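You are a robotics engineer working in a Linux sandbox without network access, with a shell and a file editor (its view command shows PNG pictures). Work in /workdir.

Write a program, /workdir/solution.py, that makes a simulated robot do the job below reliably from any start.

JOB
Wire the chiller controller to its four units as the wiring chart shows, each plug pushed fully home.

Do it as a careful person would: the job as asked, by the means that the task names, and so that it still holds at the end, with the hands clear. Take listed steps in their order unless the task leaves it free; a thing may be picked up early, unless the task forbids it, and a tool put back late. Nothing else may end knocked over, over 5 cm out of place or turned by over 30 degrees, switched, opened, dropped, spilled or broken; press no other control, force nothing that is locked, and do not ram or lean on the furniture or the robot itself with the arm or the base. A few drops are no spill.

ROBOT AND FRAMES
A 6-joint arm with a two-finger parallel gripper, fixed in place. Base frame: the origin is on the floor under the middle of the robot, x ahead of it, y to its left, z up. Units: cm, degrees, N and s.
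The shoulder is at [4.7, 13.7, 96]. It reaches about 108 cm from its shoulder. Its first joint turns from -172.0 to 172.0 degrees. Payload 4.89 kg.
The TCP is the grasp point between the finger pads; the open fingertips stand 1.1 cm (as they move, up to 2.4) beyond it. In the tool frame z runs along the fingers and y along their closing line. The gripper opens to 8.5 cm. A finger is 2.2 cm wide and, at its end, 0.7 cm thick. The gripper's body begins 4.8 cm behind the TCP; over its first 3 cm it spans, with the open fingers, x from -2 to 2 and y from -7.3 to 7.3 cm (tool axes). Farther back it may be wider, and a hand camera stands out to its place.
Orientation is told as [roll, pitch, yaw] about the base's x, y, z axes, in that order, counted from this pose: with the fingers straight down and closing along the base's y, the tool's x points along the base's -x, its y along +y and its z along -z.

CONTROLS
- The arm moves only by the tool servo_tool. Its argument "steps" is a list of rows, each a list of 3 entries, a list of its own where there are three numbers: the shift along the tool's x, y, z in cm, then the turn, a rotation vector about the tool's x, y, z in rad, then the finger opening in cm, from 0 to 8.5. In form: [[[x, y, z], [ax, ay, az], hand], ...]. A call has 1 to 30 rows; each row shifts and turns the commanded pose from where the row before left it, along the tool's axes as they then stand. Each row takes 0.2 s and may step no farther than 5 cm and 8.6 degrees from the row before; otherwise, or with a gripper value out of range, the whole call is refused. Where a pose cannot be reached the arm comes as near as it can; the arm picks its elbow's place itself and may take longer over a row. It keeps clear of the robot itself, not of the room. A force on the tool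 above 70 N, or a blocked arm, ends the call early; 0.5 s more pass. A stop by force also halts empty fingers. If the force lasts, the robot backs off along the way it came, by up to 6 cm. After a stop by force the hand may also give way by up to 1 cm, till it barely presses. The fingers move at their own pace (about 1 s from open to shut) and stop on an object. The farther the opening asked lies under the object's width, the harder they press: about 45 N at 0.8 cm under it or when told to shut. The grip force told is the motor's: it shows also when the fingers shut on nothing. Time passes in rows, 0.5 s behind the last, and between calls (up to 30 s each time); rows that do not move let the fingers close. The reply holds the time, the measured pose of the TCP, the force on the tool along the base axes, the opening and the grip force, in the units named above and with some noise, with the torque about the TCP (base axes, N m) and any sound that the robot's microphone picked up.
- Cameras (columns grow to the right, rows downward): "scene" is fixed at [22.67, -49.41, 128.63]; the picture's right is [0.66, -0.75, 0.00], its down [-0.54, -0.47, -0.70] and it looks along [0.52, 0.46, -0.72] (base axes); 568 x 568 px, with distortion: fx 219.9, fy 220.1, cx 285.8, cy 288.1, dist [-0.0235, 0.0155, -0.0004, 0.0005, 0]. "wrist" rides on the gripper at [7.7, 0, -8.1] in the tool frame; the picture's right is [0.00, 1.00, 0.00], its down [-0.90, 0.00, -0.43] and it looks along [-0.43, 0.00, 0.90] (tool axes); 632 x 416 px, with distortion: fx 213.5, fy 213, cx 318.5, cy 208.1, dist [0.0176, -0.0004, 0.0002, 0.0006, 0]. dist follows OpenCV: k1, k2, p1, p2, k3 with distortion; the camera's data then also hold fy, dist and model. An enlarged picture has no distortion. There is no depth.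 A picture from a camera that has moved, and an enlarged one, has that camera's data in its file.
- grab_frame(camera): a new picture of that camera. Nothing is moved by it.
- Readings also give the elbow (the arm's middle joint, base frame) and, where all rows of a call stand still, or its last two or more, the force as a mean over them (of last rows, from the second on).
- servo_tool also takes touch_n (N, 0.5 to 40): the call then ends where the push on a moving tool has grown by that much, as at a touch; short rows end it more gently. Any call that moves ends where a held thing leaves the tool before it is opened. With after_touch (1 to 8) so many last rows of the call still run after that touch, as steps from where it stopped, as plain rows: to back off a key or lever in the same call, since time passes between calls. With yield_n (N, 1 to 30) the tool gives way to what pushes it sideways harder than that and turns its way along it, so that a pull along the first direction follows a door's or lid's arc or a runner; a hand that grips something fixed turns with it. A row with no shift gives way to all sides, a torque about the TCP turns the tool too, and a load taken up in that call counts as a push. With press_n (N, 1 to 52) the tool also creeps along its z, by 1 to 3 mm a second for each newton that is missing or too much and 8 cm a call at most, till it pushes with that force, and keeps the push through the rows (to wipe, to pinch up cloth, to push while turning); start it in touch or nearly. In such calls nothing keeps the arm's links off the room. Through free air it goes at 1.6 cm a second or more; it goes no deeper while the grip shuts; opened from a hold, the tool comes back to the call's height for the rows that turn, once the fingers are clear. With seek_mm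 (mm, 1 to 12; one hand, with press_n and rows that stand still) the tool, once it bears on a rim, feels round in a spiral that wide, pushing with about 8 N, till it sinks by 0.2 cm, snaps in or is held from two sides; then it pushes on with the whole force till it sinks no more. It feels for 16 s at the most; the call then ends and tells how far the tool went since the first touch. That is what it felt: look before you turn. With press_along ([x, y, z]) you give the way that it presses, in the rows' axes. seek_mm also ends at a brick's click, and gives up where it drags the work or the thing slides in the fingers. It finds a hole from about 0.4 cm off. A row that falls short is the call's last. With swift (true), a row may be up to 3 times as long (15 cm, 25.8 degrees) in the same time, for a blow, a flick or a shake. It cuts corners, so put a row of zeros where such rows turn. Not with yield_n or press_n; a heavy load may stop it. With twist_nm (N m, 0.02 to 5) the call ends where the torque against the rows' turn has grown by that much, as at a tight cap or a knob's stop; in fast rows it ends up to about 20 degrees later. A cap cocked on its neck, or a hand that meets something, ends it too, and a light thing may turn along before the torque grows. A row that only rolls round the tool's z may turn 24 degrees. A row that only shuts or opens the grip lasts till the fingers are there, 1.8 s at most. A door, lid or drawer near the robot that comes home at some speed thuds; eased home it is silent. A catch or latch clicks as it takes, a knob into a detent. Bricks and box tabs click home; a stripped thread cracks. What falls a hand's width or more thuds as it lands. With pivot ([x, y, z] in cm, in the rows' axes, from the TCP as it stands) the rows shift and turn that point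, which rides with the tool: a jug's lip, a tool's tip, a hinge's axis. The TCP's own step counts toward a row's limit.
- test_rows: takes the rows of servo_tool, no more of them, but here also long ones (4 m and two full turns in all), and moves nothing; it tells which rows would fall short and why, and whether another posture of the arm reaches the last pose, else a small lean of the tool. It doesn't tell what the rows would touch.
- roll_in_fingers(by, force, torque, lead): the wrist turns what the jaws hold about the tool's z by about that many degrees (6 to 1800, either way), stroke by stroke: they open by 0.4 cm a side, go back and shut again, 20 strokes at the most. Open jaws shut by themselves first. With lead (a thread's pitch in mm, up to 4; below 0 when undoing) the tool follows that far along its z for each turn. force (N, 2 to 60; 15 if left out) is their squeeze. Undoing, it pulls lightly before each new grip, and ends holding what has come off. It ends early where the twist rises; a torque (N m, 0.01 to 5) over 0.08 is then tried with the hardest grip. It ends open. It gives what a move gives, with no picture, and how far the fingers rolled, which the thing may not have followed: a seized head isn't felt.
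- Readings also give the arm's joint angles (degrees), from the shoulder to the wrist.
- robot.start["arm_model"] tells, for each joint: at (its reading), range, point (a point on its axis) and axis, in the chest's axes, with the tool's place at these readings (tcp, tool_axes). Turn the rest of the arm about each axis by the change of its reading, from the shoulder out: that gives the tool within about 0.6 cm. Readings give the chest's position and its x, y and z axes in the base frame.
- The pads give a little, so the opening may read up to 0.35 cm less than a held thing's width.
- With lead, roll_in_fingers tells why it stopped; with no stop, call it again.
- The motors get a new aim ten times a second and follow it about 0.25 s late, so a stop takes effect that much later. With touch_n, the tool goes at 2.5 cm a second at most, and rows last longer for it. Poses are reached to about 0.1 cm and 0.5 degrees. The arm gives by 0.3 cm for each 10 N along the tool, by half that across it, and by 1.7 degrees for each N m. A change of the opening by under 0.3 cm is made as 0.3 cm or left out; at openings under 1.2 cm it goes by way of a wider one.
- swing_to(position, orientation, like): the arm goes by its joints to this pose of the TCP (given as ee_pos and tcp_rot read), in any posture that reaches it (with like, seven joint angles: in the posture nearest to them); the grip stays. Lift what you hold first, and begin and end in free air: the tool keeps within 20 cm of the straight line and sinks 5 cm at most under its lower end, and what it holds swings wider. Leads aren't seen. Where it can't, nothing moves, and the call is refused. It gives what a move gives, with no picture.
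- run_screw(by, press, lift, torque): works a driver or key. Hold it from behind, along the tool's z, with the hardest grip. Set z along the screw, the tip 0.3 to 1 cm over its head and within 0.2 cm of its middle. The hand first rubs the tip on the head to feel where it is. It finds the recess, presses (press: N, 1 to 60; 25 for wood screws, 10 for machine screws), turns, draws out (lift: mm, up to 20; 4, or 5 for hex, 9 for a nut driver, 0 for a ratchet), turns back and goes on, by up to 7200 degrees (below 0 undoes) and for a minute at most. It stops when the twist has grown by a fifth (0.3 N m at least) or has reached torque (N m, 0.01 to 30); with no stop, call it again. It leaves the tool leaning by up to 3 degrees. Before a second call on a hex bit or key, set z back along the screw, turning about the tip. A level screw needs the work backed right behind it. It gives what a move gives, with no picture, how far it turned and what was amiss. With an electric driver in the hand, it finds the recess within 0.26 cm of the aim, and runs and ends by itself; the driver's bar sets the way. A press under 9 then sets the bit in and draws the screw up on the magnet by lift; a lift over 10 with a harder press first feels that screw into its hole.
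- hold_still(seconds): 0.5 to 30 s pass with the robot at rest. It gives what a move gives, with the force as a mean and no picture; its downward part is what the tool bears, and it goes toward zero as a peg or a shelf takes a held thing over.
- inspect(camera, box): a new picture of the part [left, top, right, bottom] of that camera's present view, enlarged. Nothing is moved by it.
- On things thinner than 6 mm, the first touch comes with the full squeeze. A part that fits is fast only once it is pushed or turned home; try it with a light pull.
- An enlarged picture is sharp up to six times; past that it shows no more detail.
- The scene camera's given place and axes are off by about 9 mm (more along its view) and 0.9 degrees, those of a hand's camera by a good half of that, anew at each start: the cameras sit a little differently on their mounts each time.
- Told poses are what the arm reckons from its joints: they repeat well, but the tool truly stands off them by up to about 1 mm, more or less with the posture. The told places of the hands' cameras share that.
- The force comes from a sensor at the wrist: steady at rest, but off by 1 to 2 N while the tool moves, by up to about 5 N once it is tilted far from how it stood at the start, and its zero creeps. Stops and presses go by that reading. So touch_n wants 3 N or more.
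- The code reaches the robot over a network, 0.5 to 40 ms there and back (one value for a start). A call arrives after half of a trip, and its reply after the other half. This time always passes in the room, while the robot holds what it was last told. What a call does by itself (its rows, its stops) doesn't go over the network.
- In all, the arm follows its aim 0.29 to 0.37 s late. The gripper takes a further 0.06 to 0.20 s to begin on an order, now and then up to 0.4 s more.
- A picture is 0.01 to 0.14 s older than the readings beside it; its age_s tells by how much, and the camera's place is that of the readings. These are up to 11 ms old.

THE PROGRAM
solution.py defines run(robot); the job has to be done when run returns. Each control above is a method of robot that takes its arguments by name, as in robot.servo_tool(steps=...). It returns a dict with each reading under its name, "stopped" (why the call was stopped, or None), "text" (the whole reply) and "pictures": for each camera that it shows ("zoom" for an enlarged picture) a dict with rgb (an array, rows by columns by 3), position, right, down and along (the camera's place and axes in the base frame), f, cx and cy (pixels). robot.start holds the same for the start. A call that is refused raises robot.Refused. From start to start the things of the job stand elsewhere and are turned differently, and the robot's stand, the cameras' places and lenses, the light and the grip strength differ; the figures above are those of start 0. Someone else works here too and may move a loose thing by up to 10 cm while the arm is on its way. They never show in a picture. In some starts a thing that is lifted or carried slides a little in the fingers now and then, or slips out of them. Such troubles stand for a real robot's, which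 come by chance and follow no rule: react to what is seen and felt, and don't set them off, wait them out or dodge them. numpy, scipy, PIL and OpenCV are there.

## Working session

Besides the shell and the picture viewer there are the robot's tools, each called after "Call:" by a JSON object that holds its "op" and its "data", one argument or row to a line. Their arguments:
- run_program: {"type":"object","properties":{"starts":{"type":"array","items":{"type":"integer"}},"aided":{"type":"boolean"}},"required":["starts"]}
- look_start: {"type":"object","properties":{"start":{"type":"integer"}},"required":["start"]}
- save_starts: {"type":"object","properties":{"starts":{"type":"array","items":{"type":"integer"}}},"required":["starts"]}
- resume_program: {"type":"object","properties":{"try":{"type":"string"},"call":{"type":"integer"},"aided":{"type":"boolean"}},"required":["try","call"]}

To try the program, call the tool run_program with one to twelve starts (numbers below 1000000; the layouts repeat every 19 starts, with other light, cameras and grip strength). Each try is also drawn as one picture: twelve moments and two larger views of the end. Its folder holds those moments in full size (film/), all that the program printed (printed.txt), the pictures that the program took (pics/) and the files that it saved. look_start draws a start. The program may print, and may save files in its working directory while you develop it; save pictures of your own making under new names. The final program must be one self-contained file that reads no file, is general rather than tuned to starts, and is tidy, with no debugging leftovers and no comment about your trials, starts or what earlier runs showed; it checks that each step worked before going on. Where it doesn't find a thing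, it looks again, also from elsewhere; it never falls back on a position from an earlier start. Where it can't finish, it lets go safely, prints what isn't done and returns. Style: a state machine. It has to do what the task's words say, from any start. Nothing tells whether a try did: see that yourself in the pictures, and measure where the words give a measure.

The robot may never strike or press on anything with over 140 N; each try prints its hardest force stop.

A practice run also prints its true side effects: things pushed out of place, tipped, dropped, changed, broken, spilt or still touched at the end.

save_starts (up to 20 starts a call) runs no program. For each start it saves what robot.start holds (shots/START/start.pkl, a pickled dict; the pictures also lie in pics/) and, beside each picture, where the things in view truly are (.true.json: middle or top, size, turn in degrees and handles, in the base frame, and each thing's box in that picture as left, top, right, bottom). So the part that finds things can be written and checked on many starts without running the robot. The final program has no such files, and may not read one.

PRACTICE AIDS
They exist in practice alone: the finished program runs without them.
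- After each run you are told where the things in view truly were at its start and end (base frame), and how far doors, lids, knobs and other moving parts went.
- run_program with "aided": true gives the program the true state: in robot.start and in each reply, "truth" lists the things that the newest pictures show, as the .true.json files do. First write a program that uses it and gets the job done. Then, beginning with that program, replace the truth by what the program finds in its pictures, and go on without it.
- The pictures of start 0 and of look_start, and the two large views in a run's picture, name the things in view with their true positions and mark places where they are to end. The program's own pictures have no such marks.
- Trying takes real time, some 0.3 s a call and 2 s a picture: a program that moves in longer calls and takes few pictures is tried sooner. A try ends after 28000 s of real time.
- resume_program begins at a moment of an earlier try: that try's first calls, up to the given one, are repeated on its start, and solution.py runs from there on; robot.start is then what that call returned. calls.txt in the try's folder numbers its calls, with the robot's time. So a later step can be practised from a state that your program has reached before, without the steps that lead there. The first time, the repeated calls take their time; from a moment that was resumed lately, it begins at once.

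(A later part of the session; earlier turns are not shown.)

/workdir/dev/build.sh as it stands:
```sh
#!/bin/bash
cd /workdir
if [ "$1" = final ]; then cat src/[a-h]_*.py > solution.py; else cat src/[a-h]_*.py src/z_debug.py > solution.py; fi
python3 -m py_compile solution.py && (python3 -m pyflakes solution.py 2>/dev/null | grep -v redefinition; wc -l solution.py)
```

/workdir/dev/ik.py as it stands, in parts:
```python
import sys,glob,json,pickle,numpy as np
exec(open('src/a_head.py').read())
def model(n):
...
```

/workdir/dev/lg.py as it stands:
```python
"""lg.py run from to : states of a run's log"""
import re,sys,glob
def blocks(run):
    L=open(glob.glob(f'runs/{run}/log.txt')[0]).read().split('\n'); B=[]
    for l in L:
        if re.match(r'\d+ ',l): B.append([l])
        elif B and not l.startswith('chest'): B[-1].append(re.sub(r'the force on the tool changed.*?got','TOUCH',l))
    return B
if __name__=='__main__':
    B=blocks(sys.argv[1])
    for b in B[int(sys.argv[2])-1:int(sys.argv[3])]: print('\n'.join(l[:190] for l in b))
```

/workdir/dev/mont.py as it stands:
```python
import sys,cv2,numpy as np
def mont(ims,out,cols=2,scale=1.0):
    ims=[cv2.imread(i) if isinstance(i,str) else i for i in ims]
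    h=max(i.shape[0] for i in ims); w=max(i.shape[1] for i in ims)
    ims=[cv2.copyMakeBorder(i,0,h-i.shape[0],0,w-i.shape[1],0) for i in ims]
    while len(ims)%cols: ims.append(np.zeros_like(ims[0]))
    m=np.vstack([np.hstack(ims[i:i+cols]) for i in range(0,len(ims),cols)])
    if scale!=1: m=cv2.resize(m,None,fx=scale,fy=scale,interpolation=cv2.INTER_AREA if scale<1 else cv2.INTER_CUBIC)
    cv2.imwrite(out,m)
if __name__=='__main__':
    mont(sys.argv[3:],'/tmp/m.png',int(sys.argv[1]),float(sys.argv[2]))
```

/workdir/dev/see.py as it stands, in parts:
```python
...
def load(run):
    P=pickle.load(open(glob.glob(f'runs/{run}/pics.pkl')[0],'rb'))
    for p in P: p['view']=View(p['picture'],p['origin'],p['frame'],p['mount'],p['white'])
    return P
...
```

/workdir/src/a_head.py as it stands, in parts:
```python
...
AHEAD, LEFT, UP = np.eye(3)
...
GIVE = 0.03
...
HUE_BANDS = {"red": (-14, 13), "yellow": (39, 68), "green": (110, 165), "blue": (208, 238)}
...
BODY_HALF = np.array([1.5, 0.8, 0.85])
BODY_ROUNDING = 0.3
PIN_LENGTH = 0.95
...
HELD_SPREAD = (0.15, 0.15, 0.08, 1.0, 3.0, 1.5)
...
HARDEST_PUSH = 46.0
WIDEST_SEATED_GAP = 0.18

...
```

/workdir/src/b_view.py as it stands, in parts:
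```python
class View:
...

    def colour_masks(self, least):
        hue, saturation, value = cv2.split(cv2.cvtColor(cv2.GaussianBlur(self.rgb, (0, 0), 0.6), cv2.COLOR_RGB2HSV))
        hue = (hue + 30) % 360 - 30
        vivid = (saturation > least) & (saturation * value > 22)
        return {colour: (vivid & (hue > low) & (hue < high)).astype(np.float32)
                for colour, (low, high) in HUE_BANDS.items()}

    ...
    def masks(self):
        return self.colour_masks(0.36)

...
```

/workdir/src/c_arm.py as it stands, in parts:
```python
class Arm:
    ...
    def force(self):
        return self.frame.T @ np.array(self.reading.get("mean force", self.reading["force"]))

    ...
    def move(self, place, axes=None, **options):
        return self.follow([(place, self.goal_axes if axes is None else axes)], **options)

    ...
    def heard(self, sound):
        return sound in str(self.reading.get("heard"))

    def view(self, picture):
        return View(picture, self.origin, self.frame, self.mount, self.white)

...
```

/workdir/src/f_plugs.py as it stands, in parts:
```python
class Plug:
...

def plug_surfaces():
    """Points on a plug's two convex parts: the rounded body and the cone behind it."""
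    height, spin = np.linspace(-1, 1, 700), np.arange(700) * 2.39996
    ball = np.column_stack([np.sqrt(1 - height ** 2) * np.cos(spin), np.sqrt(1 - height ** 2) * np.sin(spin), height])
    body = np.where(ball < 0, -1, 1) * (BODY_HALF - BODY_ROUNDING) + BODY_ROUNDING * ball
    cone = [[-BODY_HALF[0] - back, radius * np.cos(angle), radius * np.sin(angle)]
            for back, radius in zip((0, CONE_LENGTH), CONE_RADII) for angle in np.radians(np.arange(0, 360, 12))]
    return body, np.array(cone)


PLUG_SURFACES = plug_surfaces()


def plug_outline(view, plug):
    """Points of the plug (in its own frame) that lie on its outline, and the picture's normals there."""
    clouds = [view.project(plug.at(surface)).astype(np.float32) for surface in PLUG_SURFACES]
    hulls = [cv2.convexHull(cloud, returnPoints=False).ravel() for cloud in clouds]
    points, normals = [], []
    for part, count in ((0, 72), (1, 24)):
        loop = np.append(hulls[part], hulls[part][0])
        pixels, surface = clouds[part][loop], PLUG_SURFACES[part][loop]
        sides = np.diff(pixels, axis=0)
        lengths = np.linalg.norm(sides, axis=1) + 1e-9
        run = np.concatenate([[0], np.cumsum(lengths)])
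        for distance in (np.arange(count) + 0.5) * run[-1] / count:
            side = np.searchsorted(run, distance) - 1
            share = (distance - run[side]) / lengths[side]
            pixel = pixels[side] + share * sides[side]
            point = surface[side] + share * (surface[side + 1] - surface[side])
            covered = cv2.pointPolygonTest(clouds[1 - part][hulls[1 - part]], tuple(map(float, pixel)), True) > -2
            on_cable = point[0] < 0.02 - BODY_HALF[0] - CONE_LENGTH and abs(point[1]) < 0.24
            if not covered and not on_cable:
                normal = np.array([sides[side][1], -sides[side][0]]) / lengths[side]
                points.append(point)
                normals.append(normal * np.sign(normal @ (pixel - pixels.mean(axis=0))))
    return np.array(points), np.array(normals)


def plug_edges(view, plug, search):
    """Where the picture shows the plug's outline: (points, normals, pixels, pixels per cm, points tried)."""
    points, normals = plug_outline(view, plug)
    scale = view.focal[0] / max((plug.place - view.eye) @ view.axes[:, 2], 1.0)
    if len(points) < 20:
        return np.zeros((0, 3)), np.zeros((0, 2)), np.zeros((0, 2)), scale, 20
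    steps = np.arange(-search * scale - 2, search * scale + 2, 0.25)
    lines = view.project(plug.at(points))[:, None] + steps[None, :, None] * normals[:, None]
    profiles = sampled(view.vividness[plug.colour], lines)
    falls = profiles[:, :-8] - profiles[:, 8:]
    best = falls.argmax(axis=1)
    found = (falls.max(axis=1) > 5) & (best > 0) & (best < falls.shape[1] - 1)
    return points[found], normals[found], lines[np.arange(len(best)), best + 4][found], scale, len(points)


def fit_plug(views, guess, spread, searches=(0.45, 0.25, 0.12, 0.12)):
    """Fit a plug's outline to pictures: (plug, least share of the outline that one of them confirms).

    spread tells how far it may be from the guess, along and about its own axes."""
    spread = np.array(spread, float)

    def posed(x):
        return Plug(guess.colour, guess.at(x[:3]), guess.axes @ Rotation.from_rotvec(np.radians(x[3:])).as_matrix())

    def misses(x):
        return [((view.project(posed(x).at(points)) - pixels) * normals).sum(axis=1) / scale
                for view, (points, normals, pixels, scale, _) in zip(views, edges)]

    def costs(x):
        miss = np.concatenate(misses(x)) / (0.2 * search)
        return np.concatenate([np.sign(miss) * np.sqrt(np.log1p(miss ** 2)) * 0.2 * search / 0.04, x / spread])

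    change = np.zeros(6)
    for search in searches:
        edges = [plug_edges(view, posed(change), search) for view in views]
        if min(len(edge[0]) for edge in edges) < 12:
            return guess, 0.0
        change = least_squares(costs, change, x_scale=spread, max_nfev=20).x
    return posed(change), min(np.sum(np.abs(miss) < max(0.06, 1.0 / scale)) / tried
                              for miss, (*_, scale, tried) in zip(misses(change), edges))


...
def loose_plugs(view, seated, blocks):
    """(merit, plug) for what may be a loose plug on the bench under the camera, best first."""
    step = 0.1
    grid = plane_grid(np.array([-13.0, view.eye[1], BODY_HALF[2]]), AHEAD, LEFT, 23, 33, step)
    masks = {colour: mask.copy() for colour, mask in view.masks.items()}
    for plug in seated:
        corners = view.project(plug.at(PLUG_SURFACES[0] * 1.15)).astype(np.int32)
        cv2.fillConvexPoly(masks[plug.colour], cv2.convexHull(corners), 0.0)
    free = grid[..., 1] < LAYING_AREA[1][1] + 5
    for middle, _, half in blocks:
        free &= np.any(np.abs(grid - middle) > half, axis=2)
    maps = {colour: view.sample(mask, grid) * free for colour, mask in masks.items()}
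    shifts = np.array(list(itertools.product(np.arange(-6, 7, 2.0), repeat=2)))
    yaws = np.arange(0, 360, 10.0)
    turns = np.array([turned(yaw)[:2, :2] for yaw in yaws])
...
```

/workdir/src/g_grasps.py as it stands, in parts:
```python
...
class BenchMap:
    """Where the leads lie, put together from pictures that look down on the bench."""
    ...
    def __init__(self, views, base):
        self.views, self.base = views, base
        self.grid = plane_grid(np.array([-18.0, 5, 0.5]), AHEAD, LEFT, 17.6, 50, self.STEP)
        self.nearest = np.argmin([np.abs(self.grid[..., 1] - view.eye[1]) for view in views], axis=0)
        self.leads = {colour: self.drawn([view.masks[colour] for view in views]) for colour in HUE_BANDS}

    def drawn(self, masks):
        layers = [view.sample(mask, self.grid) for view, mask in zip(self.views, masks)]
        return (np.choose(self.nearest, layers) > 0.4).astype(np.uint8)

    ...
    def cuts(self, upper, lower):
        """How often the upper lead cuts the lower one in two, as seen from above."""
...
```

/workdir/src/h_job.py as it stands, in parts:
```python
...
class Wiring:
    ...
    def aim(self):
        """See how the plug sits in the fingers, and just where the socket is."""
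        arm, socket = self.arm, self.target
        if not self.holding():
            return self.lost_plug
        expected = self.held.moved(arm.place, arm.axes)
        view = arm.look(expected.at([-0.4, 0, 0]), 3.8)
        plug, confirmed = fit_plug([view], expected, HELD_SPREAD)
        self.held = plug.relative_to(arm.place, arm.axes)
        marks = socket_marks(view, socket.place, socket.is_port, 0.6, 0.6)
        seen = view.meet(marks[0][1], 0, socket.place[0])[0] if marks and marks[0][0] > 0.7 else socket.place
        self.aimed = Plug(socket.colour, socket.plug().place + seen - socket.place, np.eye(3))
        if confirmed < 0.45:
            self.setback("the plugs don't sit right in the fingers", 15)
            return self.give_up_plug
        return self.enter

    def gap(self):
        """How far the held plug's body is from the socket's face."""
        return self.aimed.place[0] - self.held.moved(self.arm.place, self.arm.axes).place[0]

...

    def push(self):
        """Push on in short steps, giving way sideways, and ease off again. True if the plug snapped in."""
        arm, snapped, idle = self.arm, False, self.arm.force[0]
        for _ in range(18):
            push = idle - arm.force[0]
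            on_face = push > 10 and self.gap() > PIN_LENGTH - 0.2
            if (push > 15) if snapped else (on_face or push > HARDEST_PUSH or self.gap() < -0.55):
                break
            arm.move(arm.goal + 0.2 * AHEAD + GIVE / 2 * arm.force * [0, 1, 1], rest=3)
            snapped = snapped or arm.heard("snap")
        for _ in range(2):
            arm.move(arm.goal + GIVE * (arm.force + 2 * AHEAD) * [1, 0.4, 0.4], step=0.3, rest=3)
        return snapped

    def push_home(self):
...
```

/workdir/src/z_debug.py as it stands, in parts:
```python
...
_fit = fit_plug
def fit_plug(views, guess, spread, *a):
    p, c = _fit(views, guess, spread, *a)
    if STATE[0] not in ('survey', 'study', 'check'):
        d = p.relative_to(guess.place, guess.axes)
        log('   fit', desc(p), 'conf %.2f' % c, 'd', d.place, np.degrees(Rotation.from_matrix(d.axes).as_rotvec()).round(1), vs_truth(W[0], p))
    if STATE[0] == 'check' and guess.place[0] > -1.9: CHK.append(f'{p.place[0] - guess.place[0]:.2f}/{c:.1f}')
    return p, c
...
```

View /tmp/m.png

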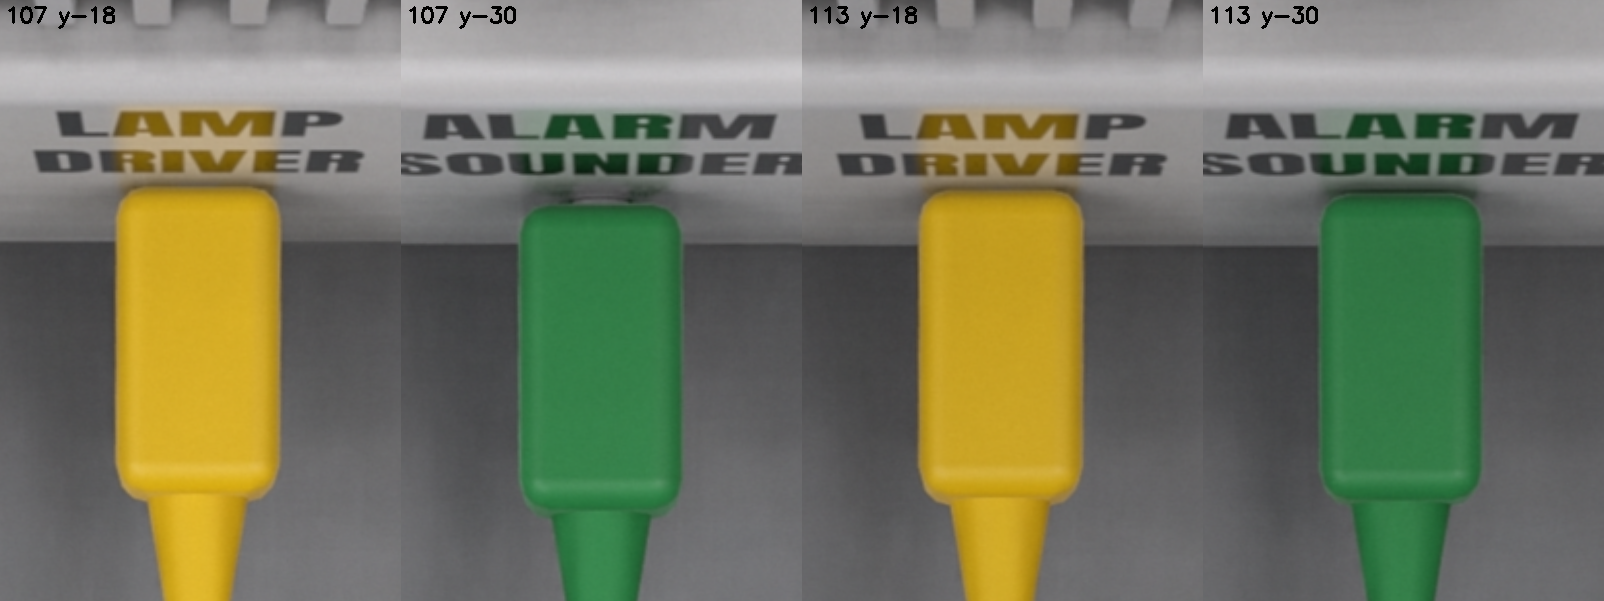

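```bash
cd /workdir && cat > dev/cuts.py <<'EOF'
import sys; sys.path.insert(0,'dev')
from see import *
ims=[]
for run in sys.argv[1:]:
    P=load(run); vs=[p['view'] for p in P if p['n']==5]; B=BenchMap(vs,np.array([-77,-20,21.]))
    print(run,[(a[0]+b[0],int(B.cuts(a,b)),int(B.cuts(b,a))) for a,b in itertools.combinations(HUE_BANDS,2) if B.cuts(a,b) or B.cuts(b,a)])
    im=np.zeros(B.grid.shape,np.uint8)
    for c,col in zip(HUE_BANDS,((0,0,255),(0,255,255),(0,200,0),(255,80,0))): im[B.leads[c]>0]=col
    ims.append(cv2.resize(im.transpose(1,0,2)[::-1,::-1][:,100:430],None,fx=2.4,fy=2.4,interpolation=cv2.INTER_NEAREST))
mont(ims,'/tmp/m.png',2,1.0)
EOF
python3 dev/cuts.py 018_start102 016_start7 018_start101 018_start105 018_start108 017_start15
python3 - <<'EOF'
import sys,re,glob; sys.path.insert(0,'/workdir/dev')
from lg import blocks
for run in ('018_start101','018_start102'):
    for b in blocks(run):
        if b[0].split()[1]=='push_home':
            print(' '.join('SNAP' if 'snap' in l else '%s/%.0f'%(re.search(r'gap (\S+)',l)[1],-float(re.search(r'F \[ *(\S+)',l)[1])) for l in b[1:-2] if 'gap' in l or 'snap' in l))
EOF
```

```text
018_start102 [('gb', 2, 1)]
016_start7 [('gb', 1, 1)]
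018_start101 [('yg', 4, 0)]
018_start105 [('rb', 0, 2)]
018_start108 [('yg', 1, 1)]
017_start15 [('gb', 1, 1)]
0.77/3 0.68/7 0.50/10 0.42/14 0.36/18 0.32/22 SNAP -0.08/17
0.80/5 0.68/8 0.57/12 0.51/16 0.44/20 SNAP 0.03/14 0.01/19
0.69/3 0.55/4 0.42/7 0.36/11 0.27/15 SNAP -0.01/12 -0.14/13 -0.14/20
0.73/3 0.60/7 0.54/10 0.43/12 0.38/17 0.31/20 0.26/25 SNAP -0.11/20
0.67/4 0.58/6 0.45/10 0.38/13 0.13/14 SNAP 0.03/13 -0.09/17
0.67/3 0.54/7 0.43/7 0.32/11 SNAP 0.02/10 -0.13/10 -0.13/18
0.68/2 0.58/5 0.49/9 0.44/13 0.32/16 0.24/21 0.18/25 SNAP -0.18/20
0.70/5 0.60/9 0.51/11 0.44/16 0.35/20 SNAP 0.05/19
0.76/6 0.64/10 0.55/11 0.50/16 0.45/19 0.37/23 SNAP -0.03/18
0.76/4 0.66/7 0.56/10 0.47/14 0.43/17 0.30/22 SNAP -0.03/17
0.74/5 0.61/9 0.55/12 0.47/14 0.38/19 0.33/22 SNAP -0.08/18
0.69/5 0.59/8 0.47/11 0.42/16 0.37/19 0.29/22 SNAP -0.09/18 -0.09/24
0.67/5 0.53/7 0.44/10 0.38/14 0.29/18 0.05/17 SNAP -0.13/17 -0.12/24
0.74/8 0.67/11 0.56/13 0.52/16 0.44/22 0.38/25 SNAP -0.04/21
0.73/8 0.64/10 0.59/13 0.50/18 0.29/18 SNAP 0.11/18 0.05/21
0.67/4 0.53/6 0.40/9 0.32/12 0.18/13 0.03/13 SNAP -0.14/15 -0.14/19
```

View /tmp/m.png

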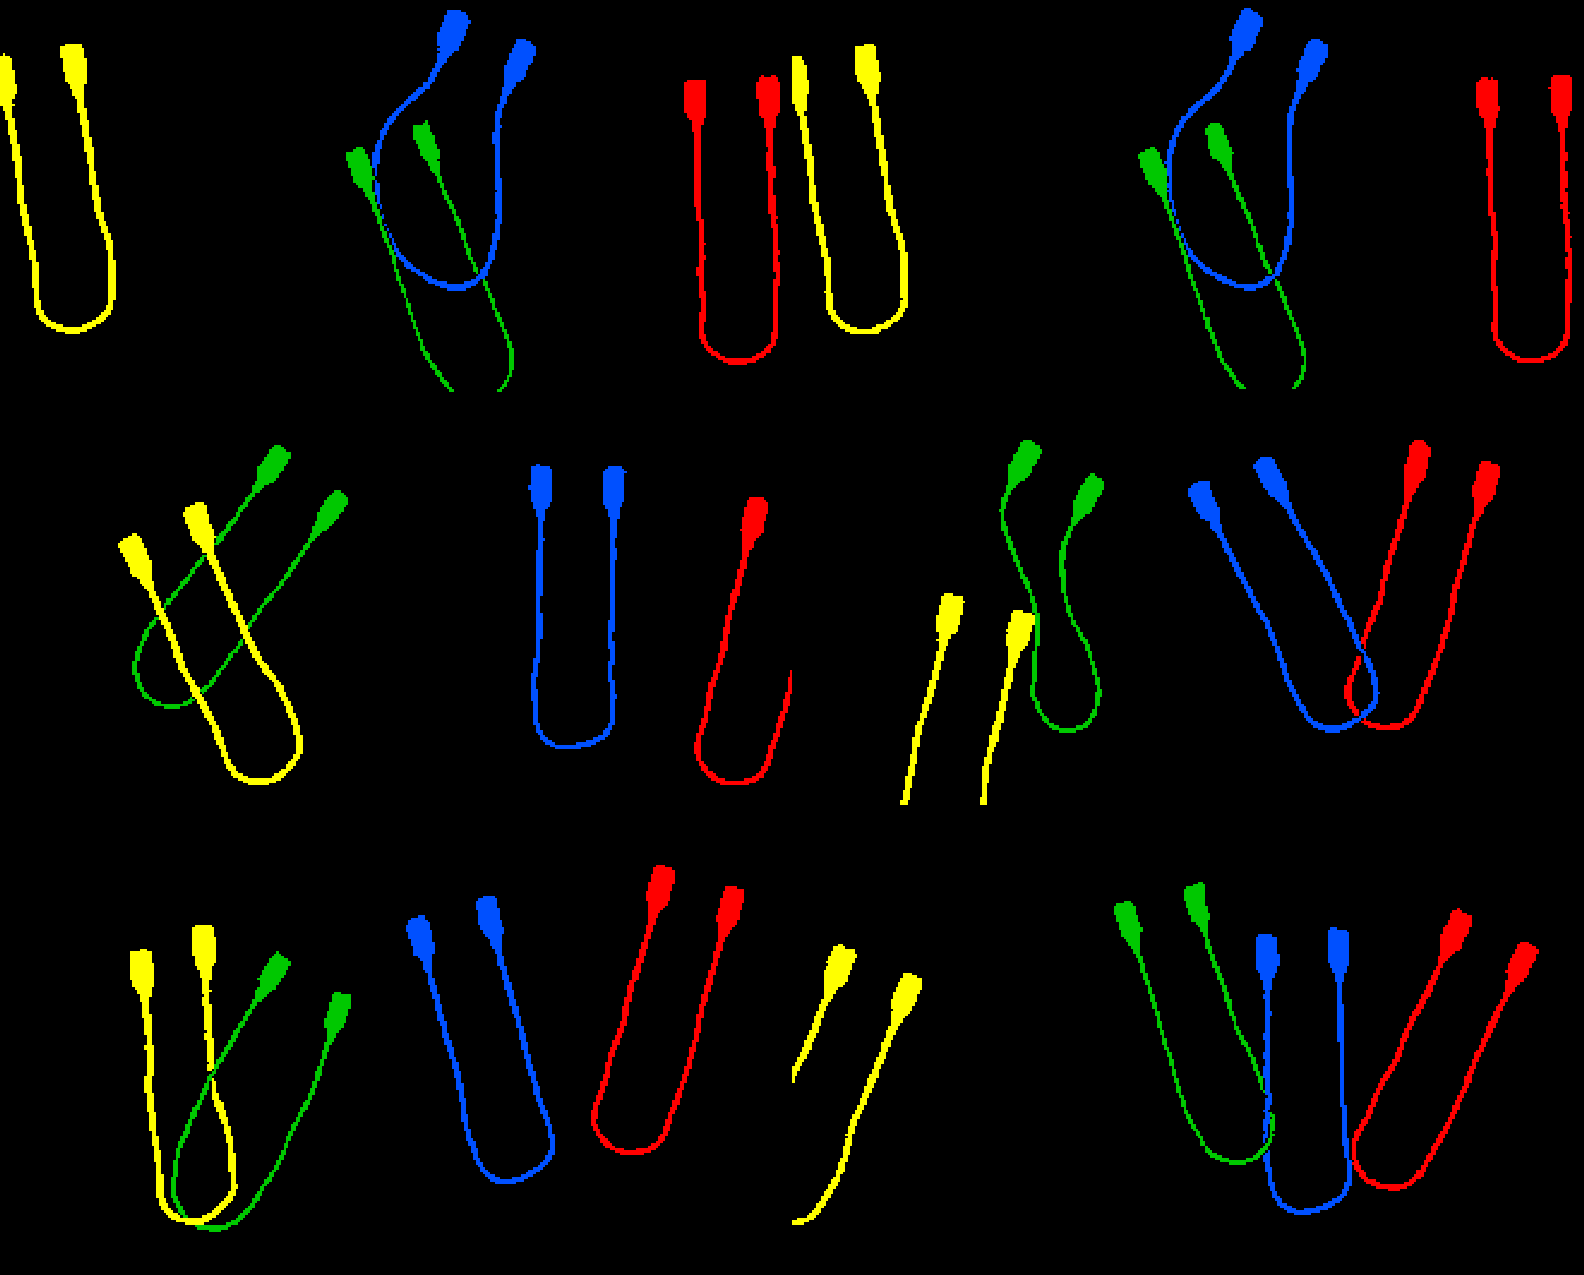

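```bash
cd /workdir && python3 - <<'EOF'
def sub(path, old, new, count=1):
    s = open(path).read()
    assert old in s, (path, old)
    open(path, 'w').write(s.replace(old, new, count))
a, b, f, g, h = ('src/' + n for n in ('a_head.py', 'b_view.py', 'f_plugs.py', 'g_grasps.py', 'h_job.py'))
sub(b, '''    def colour_masks(self, least):
''', '''    def colour_masks(self, least, slack=0):
        """For each lead's colour, where it shows with at least that saturation; slack widens the hues."""
''')
sub(b, "(hue > low) & (hue < high)", "(hue > low - slack) & (hue < high + slack)")
sub(g, '''        self.leads = {colour: self.drawn([view.masks[colour] for view in views]) for colour in HUE_BANDS}
''', '''        masks = [view.colour_masks(0.36, slack=18) for view in views]
        self.leads = {colour: self.drawn([mask[colour] for mask in masks]) for colour in HUE_BANDS}
''')

sub(f, '''def plug_surfaces():
    """Points on a plug's two convex parts: the rounded body and the cone behind it."""
''', '''def plug_surfaces(half):
    """Points on a plug's two convex parts: the rounded body of that half size and the cone behind it."""
''')
sub(f, "* (BODY_HALF - BODY_ROUNDING) +", "* (half - BODY_ROUNDING) +")
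sub(f, "[[-BODY_HALF[0] - back, radius", "[[-half[0] - back, radius")
sub(f, '''PLUG_SURFACES = plug_surfaces()
''', '''UPRIGHT_PLUG = plug_surfaces(BODY_HALF)
PLUG_ON_SIDE = plug_surfaces(BODY_HALF[[0, 2, 1]])
''')
sub(f, "def plug_outline(view, plug):", "def plug_outline(view, plug, shape):")
sub(f, "for surface in PLUG_SURFACES]", "for surface in shape]")
sub(f, "PLUG_SURFACES[part][loop]", "shape[part][loop]")
sub(f, "def plug_edges(view, plug, search):", "def plug_edges(view, plug, shape, search):")
sub(f, "plug_outline(view, plug)\n", "plug_outline(view, plug, shape)\n")
sub(f, "searches=(0.45, 0.25, 0.12, 0.12)):", "searches=(0.45, 0.25, 0.12, 0.12), shape=UPRIGHT_PLUG):")
sub(f, "plug_edges(view, posed(change), search)", "plug_edges(view, posed(change), shape, search)")
sub(f, "PLUG_SURFACES[0]", "UPRIGHT_PLUG[0]")
sub(g, "PLUG_SURFACES", "UPRIGHT_PLUG")
sub(h, '''        plug, confirmed = fit_plug([view], expected, HELD_SPREAD)
''', '''        shape = PLUG_ON_SIDE if arm.width > BODY_HALF[1] + BODY_HALF[2] else UPRIGHT_PLUG
        plug, confirmed = fit_plug([view], expected, HELD_SPREAD, shape=shape)
''')
sub(h, "socket.is_port, 0.6, 0.6)", "socket.is_port, 0.12, 0.12)")
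s = open(h).read()
i, j = s.index('    def push(self):'), s.index('        for _ in range(2):\n            arm.move(arm.goal + GIVE')
s = s[:i] + '''    def push(self):
        """Push on in short steps, giving way sideways, and ease off again. True if the plug snapped in.

        After the snap the plug still slides against friction, so the push is made harder than it was till then."""
        arm, snapped, idle, enough = self.arm, False, self.arm.force[0], HARDEST_PUSH
        for _ in range(20):
            push = idle - arm.force[0]
            on_face = push > 10 and self.gap() > PIN_LENGTH - 0.2
            if push > enough or on_face or self.gap() < -0.55:
                break
            arm.move(arm.goal + 0.2 * AHEAD + GIVE / 2 * arm.force * [0, 1, 1], rest=3)
            if arm.heard("snap"):
                snapped, enough = True, min(max(push, 15) + 8, HARDEST_PUSH)
''' + s[j:]
open(h, 'w').write(s)
sub(a, "WIDEST_SEATED_GAP = 0.18", "WIDEST_SEATED_GAP = 0.13")
sub('src/z_debug.py', '''def fit_plug(views, guess, spread, *a):
    p, c = _fit(views, guess, spread, *a)''', '''def fit_plug(views, guess, spread, *a, **k):
    p, c = _fit(views, guess, spread, *a, **k)''')
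EOF
dev/build.sh; python3 dev/cuts.py 018_start102 016_start7 018_start101 018_start105 018_start108 017_start15 016_start1 016_start3 017_start14 018_start109 017_start18 016_start2 015_start10 015_start6 016_start4 016_start9 >/tmp/o; cat /tmp/o; python3 dev/cuts.py 018_start102 016_start1 016_start3 017_start14 017_start18 017_start15 >/dev/null
```

```text
1704 solution.py
018_start102 [('gb', 0, 1)]
016_start7 [('gb', 0, 1)]
018_start101 [('yg', 4, 0)]
018_start105 [('rb', 0, 2)]
018_start108 [('yg', 1, 1)]
017_start15 [('gb', 1, 1)]
016_start1 [('gb', 2, 2)]
016_start3 [('gb', 1, 3)]
017_start14 [('yg', 2, 2)]
018_start109 [('yg', 2, 2)]
017_start18 []
016_start2 [('rb', 2, 0)]
015_start10 [('rb', 0, 2)]
015_start6 [('yg', 4, 0)]
016_start4 []
016_start9 []
```

View /tmp/m.png

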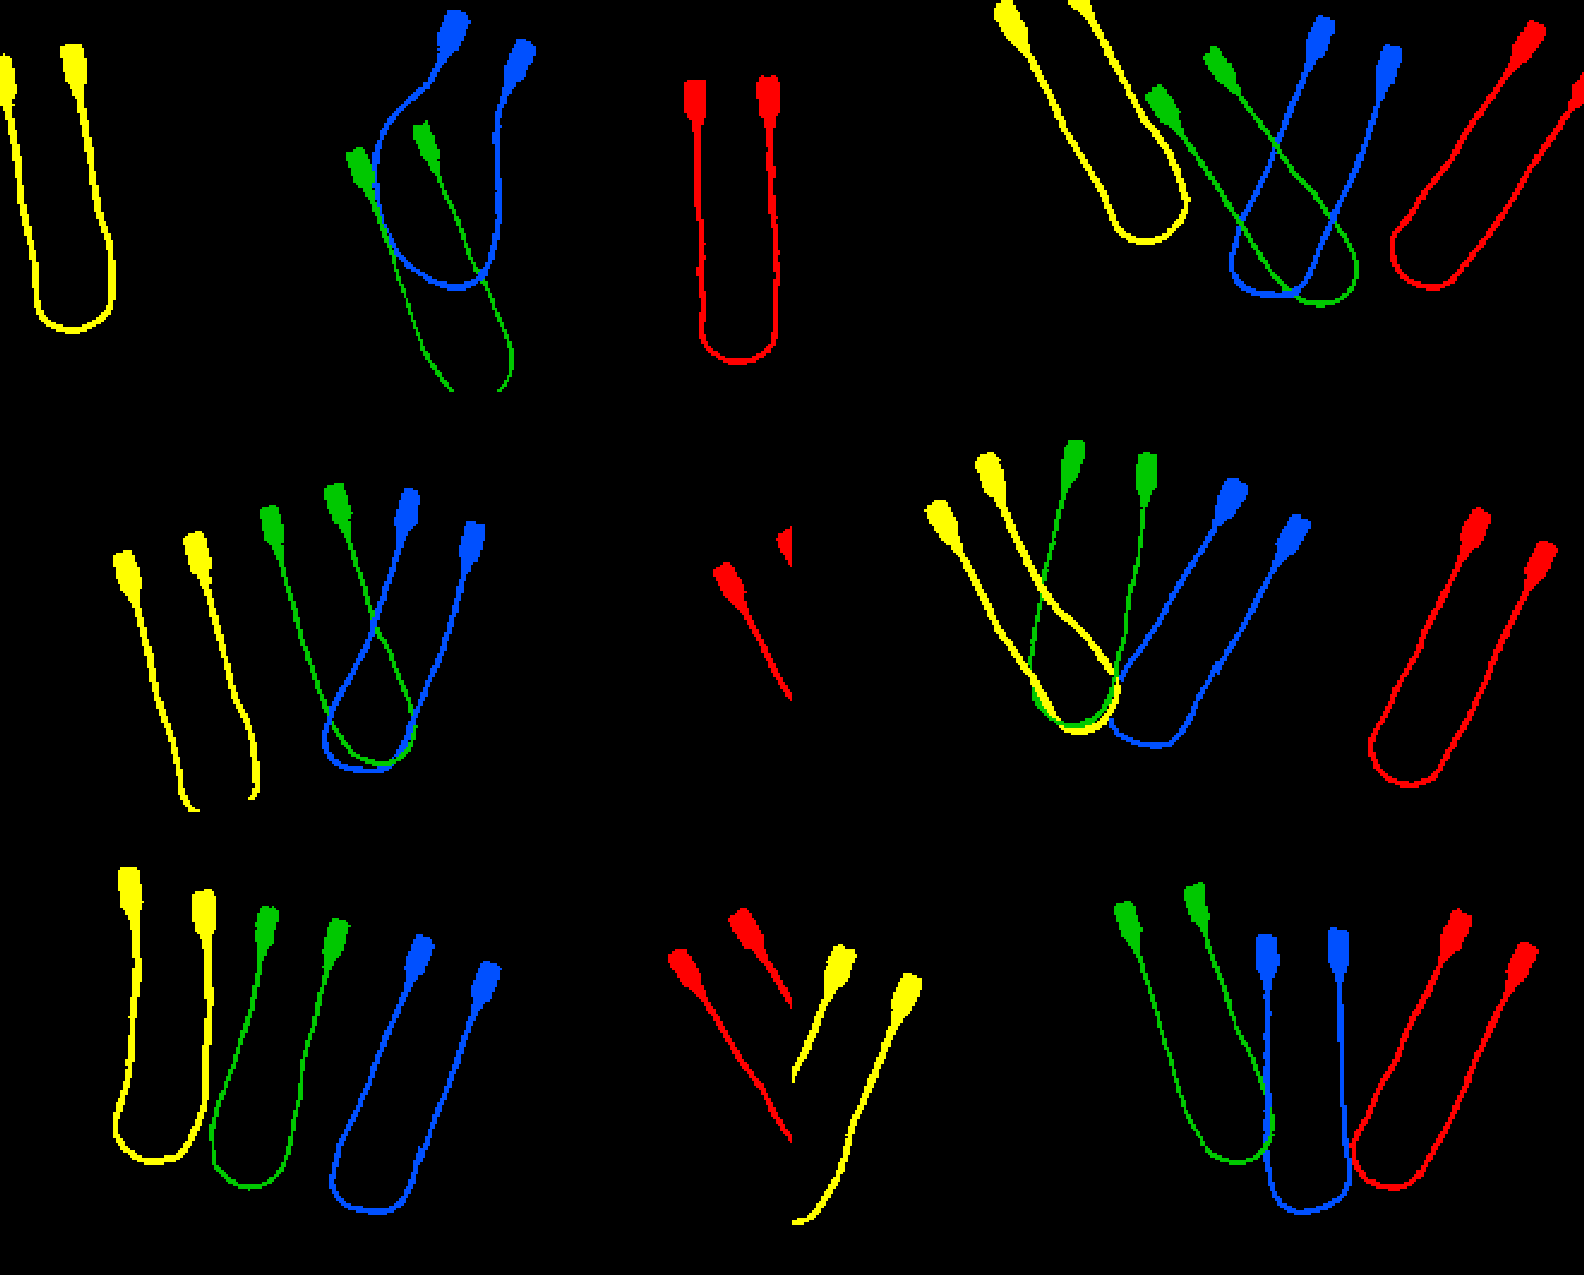

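```bash
cd /workdir && ls && ls runs | tail -12 && wc -l src/*.py solution.py && cat dev/build.sh
```

```text
__pycache__
dev
pics
runs
shots
solution.py
src
start0
017_start17
017_start18
018_start100
018_start101
018_start102
018_start103
018_start104
018_start105
018_start106
018_start107
018_start108
018_start109
   112 src/a_head.py
    89 src/b_view.py
   133 src/c_arm.py
    98 src/d_equipment.py
    86 src/e_chart.py
   169 src/f_plugs.py
   289 src/g_grasps.py
   637 src/h_job.py
    44 src/t_survey.py
    91 src/z_debug.py
  1704 solution.py
  3452 total
#!/bin/bash
cd /workdir
if [ "$1" = final ]; then cat src/[a-h]_*.py > solution.py; else cat src/[a-h]_*.py src/z_debug.py > solution.py; fi
python3 -m py_compile solution.py && (python3 -m pyflakes solution.py 2>/dev/null | grep -v redefinition; wc -l solution.py)
```

```bash
cd /workdir && cat src/a_head.py src/b_view.py src/c_arm.py
```

```text
"""Wire the chiller controller to its four units as the wiring chart shows.

The hand camera finds the controller, is calibrated on its ports, and reads the
chart and the units' labels. Then the leads are wired one by one. A lead is lifted
clear by one plug and laid down again on top of everything else, that plug going
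into its port; then the other plug goes into its unit. Leads that would end up
under a fitted cable are laid aside first. At the end every plug is looked at.

Once the controller is found, everything is in the bench frame: the origin is on
the bench under the middle of the controller's front, x runs into the sockets,
y to the left and z up. Lengths are in cm, forces in N and angles in degrees.
"""
import itertools
from collections import Counter
from contextlib import suppress
from functools import cache, cached_property

import cv2
import numpy as np
from scipy.optimize import least_squares, linear_sum_assignment
from scipy.spatial.transform import Rotation

AHEAD, LEFT, UP = np.eye(3)

# The arm, and the hand in the tool frame.
ARM_LENGTH = 95.0
REACH_RESERVE = 3.0
WRIST_LENGTH = 22.0
CAMERA_PLACE = np.array([7.7, 0.0, -8.1])
CAMERA_SIGHT = np.array([-0.43, 0.0, 0.903])
PICTURE_SIZE = np.array([632, 416])
FINGER_ROW = 235
WIDE_OPEN = 8.5
FINGER_LENGTH = 2.4
WRIST_TURN = 140.0
GIVE = 0.03

# The equipment.
ROUGH_BENCH_HEIGHT = 75.0
REACH = 115.0
CONTROLLER_SIZE = np.array([8.0, 19.0, 9.6])
UNIT_SIZE = np.array([7.5, 8.0, 8.0])
UNIT_FITTING_HEIGHT = 17.0
CHART_BLOCK = (9.0, 25.0), (-22.0, 22.0), 27.0
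LAYING_AREA = (-27.0, -6.5), (-39.0, 50.0)
PORT_PITCH = 4.4
SOCKET_HEIGHT = 3.0
HUE_BANDS = {"red": (-14, 13), "yellow": (39, 68), "green": (110, 165), "blue": (208, 238)}

# A plug, about the middle of its body, with x towards the pin.
BODY_HALF = np.array([1.5, 0.8, 0.85])
BODY_ROUNDING = 0.3
PIN_LENGTH = 0.95
CONE_LENGTH = 1.2
CONE_RADII = (0.48, 0.3)

# A lead. It keeps a bend in its middle, so that it lies as a V of two legs.
CABLE_LENGTH = 42.0
LEG_LENGTH = 23.0
SLACK_SPAN = 27.0

# How far a plug may be from a guess, along and about its own axes.
LYING_SPREAD = (0.6, 0.6, 0.03, 1.0, 1.0, 15.0)
RESTING_SPREAD = (0.5, 0.5, 0.5, 12.0, 15.0, 10.0)
SETTLED_SPREAD = (0.2, 0.2, 0.03, 2.0, 1.0, 3.0)
HELD_SPREAD = (0.15, 0.15, 0.08, 1.0, 3.0, 1.5)
SEATED_SPREAD = (0.5, 0.1, 0.03, 5.0, 1.0, 2.0)

# Carrying and pushing.
CARRY_LANE = -10.0
CARRY_HEIGHT = 13.0
HOIST_HEIGHT = 52.0
HOIST_PITCH = 45.0
HANG_BACK = 6.5
STANDOFF = 1.8
SNAG_FORCE = 6.0
HARDEST_PUSH = 46.0
WIDEST_SEATED_GAP = 0.13


class Trouble(Exception):
    """The job cannot go on."""


def turned(yaw=0.0, pitch=0.0, roll=0.0):
    """Axes turned left by yaw, nose up by pitch and about their x by roll."""
    return Rotation.from_euler("xyz", [roll, -pitch, yaw], degrees=True).as_matrix()


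def hand_axes(yaw=0.0, lean=0.0):
    """Tool axes with the fingers down, the camera facing yaw and the hand leaning back."""
    return turned(yaw, lean) @ np.diag([-1.0, 1.0, -1.0])


def bearing(vector):
    return float(np.degrees(np.arctan2(vector[1], vector[0])))


def heading_to(angles):
    """Level unit vectors for bearings."""
    angles = np.radians(angles)
    return np.stack([np.cos(angles), np.sin(angles), np.zeros_like(angles)], axis=-1)


def wrapped(angle):
    return (angle + 180.0) % 360.0 - 180.0


def disc(diameter):
    size = int(round(diameter)) | 1
    return cv2.getStructuringElement(cv2.MORPH_ELLIPSE, (size, size))


class View:
    """A picture with its camera, corrected for the mount's error and set in a frame."""

    def __init__(self, picture, origin=np.zeros(3), frame=np.eye(3), mount=np.zeros(6), white=np.ones(3)):
        told = np.column_stack([picture[key] for key in ("right", "down", "along")])
        told = frame.T @ Rotation.from_matrix(told).as_matrix()
        self.picture = picture
        self.eye = frame.T @ (picture["position"] - origin) + told @ mount[:3]
        self.axes = told @ Rotation.from_rotvec(mount[3:]).as_matrix()
        self.focal = np.array([picture["f"], picture.get("fy", picture["f"])])
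        self.centre = np.array([picture["cx"], picture["cy"]])
        self.dist = np.array(picture.get("dist", np.zeros(5)), float)
        self.white = white

    @cached_property
    def rgb(self):
        return (self.picture["rgb"] / self.white).astype(np.float32)

    @cached_property
    def grey(self):
        return self.rgb.mean(axis=2)

    def project(self, points):
        local = (np.asarray(points) - self.eye) @ self.axes
        depth = np.maximum(local[..., 2], 1e-3)
        x, y = np.clip(local[..., 0] / depth, -2.5, 2.5), np.clip(local[..., 1] / depth, -2.5, 2.5)
        k1, k2, p1, p2, _ = self.dist
        r = x * x + y * y
        gain = 1 + k1 * r + k2 * r * r
        bent = (x * gain + 2 * p1 * x * y + p2 * (r + 2 * x * x),
                y * gain + 2 * p2 * x * y + p1 * (r + 2 * y * y))
        return np.stack(bent, axis=-1) * self.focal + self.centre

    def meet(self, pixels, axis, level):
        """Where the pixels' rays meet the plane on which the given coordinate equals level."""
        flat = (np.reshape(pixels, (-1, 1, 2)) - self.centre) / self.focal
        flat = cv2.undistortPoints(flat, np.eye(3), self.dist).reshape(-1, 2)
        rays = np.column_stack([flat, np.ones(len(flat))]) @ self.axes.T
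        runs = (level - self.eye[axis]) / rays[:, axis]
        return self.eye + rays * np.where(runs > 0, runs, 1e4)[:, None]

    def sample(self, image, points, outside=0.0):
        return sampled(image, self.project(points), outside)

    def shows(self, point, margin=12):
        pixel = self.project(point)
        return bool(np.all(pixel > margin) and np.all(pixel < PICTURE_SIZE - margin))

    def colour_masks(self, least, slack=0):
        """For each lead's colour, where it shows with at least that saturation; slack widens the hues."""
        hue, saturation, value = cv2.split(cv2.cvtColor(cv2.GaussianBlur(self.rgb, (0, 0), 0.6), cv2.COLOR_RGB2HSV))
        hue = (hue + 30) % 360 - 30
        vivid = (saturation > least) & (saturation * value > 22)
        return {colour: (vivid & (hue > low - slack) & (hue < high + slack)).astype(np.float32)
                for colour, (low, high) in HUE_BANDS.items()}

    @cached_property
    def masks(self):
        return self.colour_masks(0.36)

    @cached_property
    def vividness(self):
        """For each colour, a picture of how strongly it shows."""
        masks = self.colour_masks(0.3)
        anything, chroma = sum(masks.values()), np.ptp(self.rgb, axis=2)
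        return {colour: cv2.GaussianBlur(chroma * cv2.dilate(mask, disc(5)) * (anything == mask), (0, 0), 0.8)
                for colour, mask in masks.items()}


def sampled(image, pixels, outside=0.0):
    pixels = pixels.astype(np.float32)
    return cv2.remap(image, pixels[..., 0], pixels[..., 1], cv2.INTER_LINEAR, borderValue=outside)


def plane_grid(middle, across, down, half_width, half_height, step):
    """Points of a plane, laid out like the pixels of a picture."""
    columns, rows = (np.arange(-round(half / step), round(half / step) + 1) * step
                     for half in (half_width, half_height))
    return middle + columns[None, :, None] * across + rows[:, None, None] * down


def white_of(picture):
    """The colour that grey things have in this camera."""
    pixels = picture["rgb"].reshape(-1, 3).astype(float)
    top = pixels.max(axis=1)
    greys = pixels[(np.ptp(pixels, axis=1) < 0.25 * top) & (top > 50) & (top < 245)]
    return np.median(greys / greys.mean(axis=1, keepdims=True), axis=0) if len(greys) else np.ones(3)


class Arm:
    """Moves the hand to poses of the working frame and takes pictures in it."""

    def __init__(self, robot):
        self.robot = robot
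        self.reading = robot.start
        self.origin, self.frame = np.zeros(3), np.eye(3)
        self.mount = np.zeros(6)
        self.white = white_of(robot.start["pictures"]["wrist"])
        self.opening = min(float(self.reading["width"]), WIDE_OPEN)
        self.goal, self.goal_axes = self.place, self.axes
        self.lens = robot.start["pictures"]["wrist"]

    def set_frame(self, origin, yaw):
        """Work in a frame that is given in the present one."""
        turn = turned(yaw)
        self.goal, self.goal_axes = turn.T @ (self.goal - origin), turn.T @ self.goal_axes
        self.origin, self.frame = self.origin + self.frame @ origin, self.frame @ turn

    @property
    def place(self):
        return self.frame.T @ (np.array(self.reading["ee_pos"]) - self.origin)

    @property
    def axes(self):
        roll, pitch, yaw = self.reading["tcp_rot"]
        return self.frame.T @ turned(yaw, -pitch, roll) @ hand_axes()

    @property
    def force(self):
        return self.frame.T @ np.array(self.reading.get("mean force", self.reading["force"]))

    @property
    def width(self):
        return self.reading["width"]

    @property
    def base(self):
        return self.frame.T @ (np.array(self.robot.start["chest position"]) - self.origin)

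    def wrist_at(self, place, axes):
        return place - WRIST_LENGTH * axes[:, 2] - self.base

    def excess(self, place, axes):
        """How far the pose is beyond the arm's reach."""
        wrist = self.wrist_at(place, axes)
        return np.hypot(*wrist[:2]) - np.sqrt(ARM_LENGTH ** 2 - wrist[2] ** 2)

    def within_reach(self, place, axes):
        """The pose, drawn towards the robot as far as is needed to reach it."""
        return place - heading_to(bearing(self.wrist_at(place, axes))) * max(self.excess(place, axes), 0), axes

    def rows_through(self, poses, step, turn):
        rows, place, axes = [], self.goal, self.goal_axes
        for next_place, next_axes in poses:
            spin = Rotation.from_matrix(axes.T @ next_axes).as_rotvec()
            count = max(np.linalg.norm(next_place - place) / step, np.degrees(np.linalg.norm(spin)) / turn)
            count = max(1, int(np.ceil(count)))
            shift = (next_place - place) / count
            for _ in range(count):
                row = [(axes.T @ shift).tolist(), (spin / count).tolist(), self.opening]
                place, axes = place + shift, axes @ Rotation.from_rotvec(spin / count).as_matrix()
                rows.append((row, place, axes))
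        return rows

    def still_row(self):
        return [[0.0, 0.0, 0.0], [0.0, 0.0, 0.0], self.opening]

    def follow(self, poses, step=4.0, turn=7.0, rest=2, **options):
        """Go through the poses in straight lines. False if the move was stopped."""
        rows = self.rows_through(poses, step, turn)
        per_call = 30 - rest
        for first in range(0, len(rows), per_call):
            part = rows[first:first + per_call]
            pause = [self.still_row()] * (rest if first + per_call >= len(rows) else 0)
            self.reading = self.robot.servo_tool(steps=[row for row, _, _ in part] + pause, **options)
            self.goal, self.goal_axes = part[-1][1:]
            if self.reading["stopped"]:
                self.goal, self.goal_axes = self.place, self.axes
                return False
        return True

    def move(self, place, axes=None, **options):
        return self.follow([(place, self.goal_axes if axes is None else axes)], **options)

    def reach(self, place, axes, within=0.3, **options):
        """Go to a pose in free air, and make up for what the arm fell short by. False if it was stopped."""
        for _ in range(2):
            self.goal, self.goal_axes = self.place, self.axes
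            if not self.move(place, axes, **options):
                return False
            if self.is_at(place, axes, within):
                break
        return True

    def is_at(self, place, axes, within):
        askew = np.degrees(Rotation.from_matrix(axes.T @ self.axes).magnitude())
        return np.linalg.norm(self.place - place) < within and askew < 1.0 + 2 * within

    def grip(self, opening):
        self.opening = float(opening)
        self.reading = self.robot.servo_tool(steps=[self.still_row()] * 3)

    def heard(self, sound):
        return sound in str(self.reading.get("heard"))

    def view(self, picture):
        return View(picture, self.origin, self.frame, self.mount, self.white)

    def look(self, point=None, zoom=1.0):
        """A hand camera picture, enlarged round the point if one is given."""
        if point is None:
            return self.view(self.robot.grab_frame(camera="wrist")["pictures"]["wrist"])
        sight = self.frame @ self.axes
        camera = dict(self.lens, position=self.origin + self.frame @ self.place + sight @ CAMERA_PLACE,
                      right=sight[:, 1], along=sight @ CAMERA_SIGHT, down=np.cross(sight @ CAMERA_SIGHT, sight[:, 1]))
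        half = PICTURE_SIZE / zoom / 2
        middle = np.clip(self.view(camera).project(point), half, PICTURE_SIZE - half)
        box = [int(round(edge)) for edge in (*(middle - half), *(middle + half))]
        return self.view(self.robot.inspect(camera="wrist", box=box)["pictures"]["zoom"])


def pose_facing(point, distance, yaw=0.0, lean=20.0):
    """The hand's pose that has the point in the middle of the camera's picture."""
    axes = hand_axes(yaw, lean)
    return point - axes @ (CAMERA_PLACE + distance * CAMERA_SIGHT), axes


def pose_with_camera_at(eye, yaw=0.0, lean=0.0):
    axes = hand_axes(yaw, lean)
    return eye - axes @ CAMERA_PLACE, axes
```

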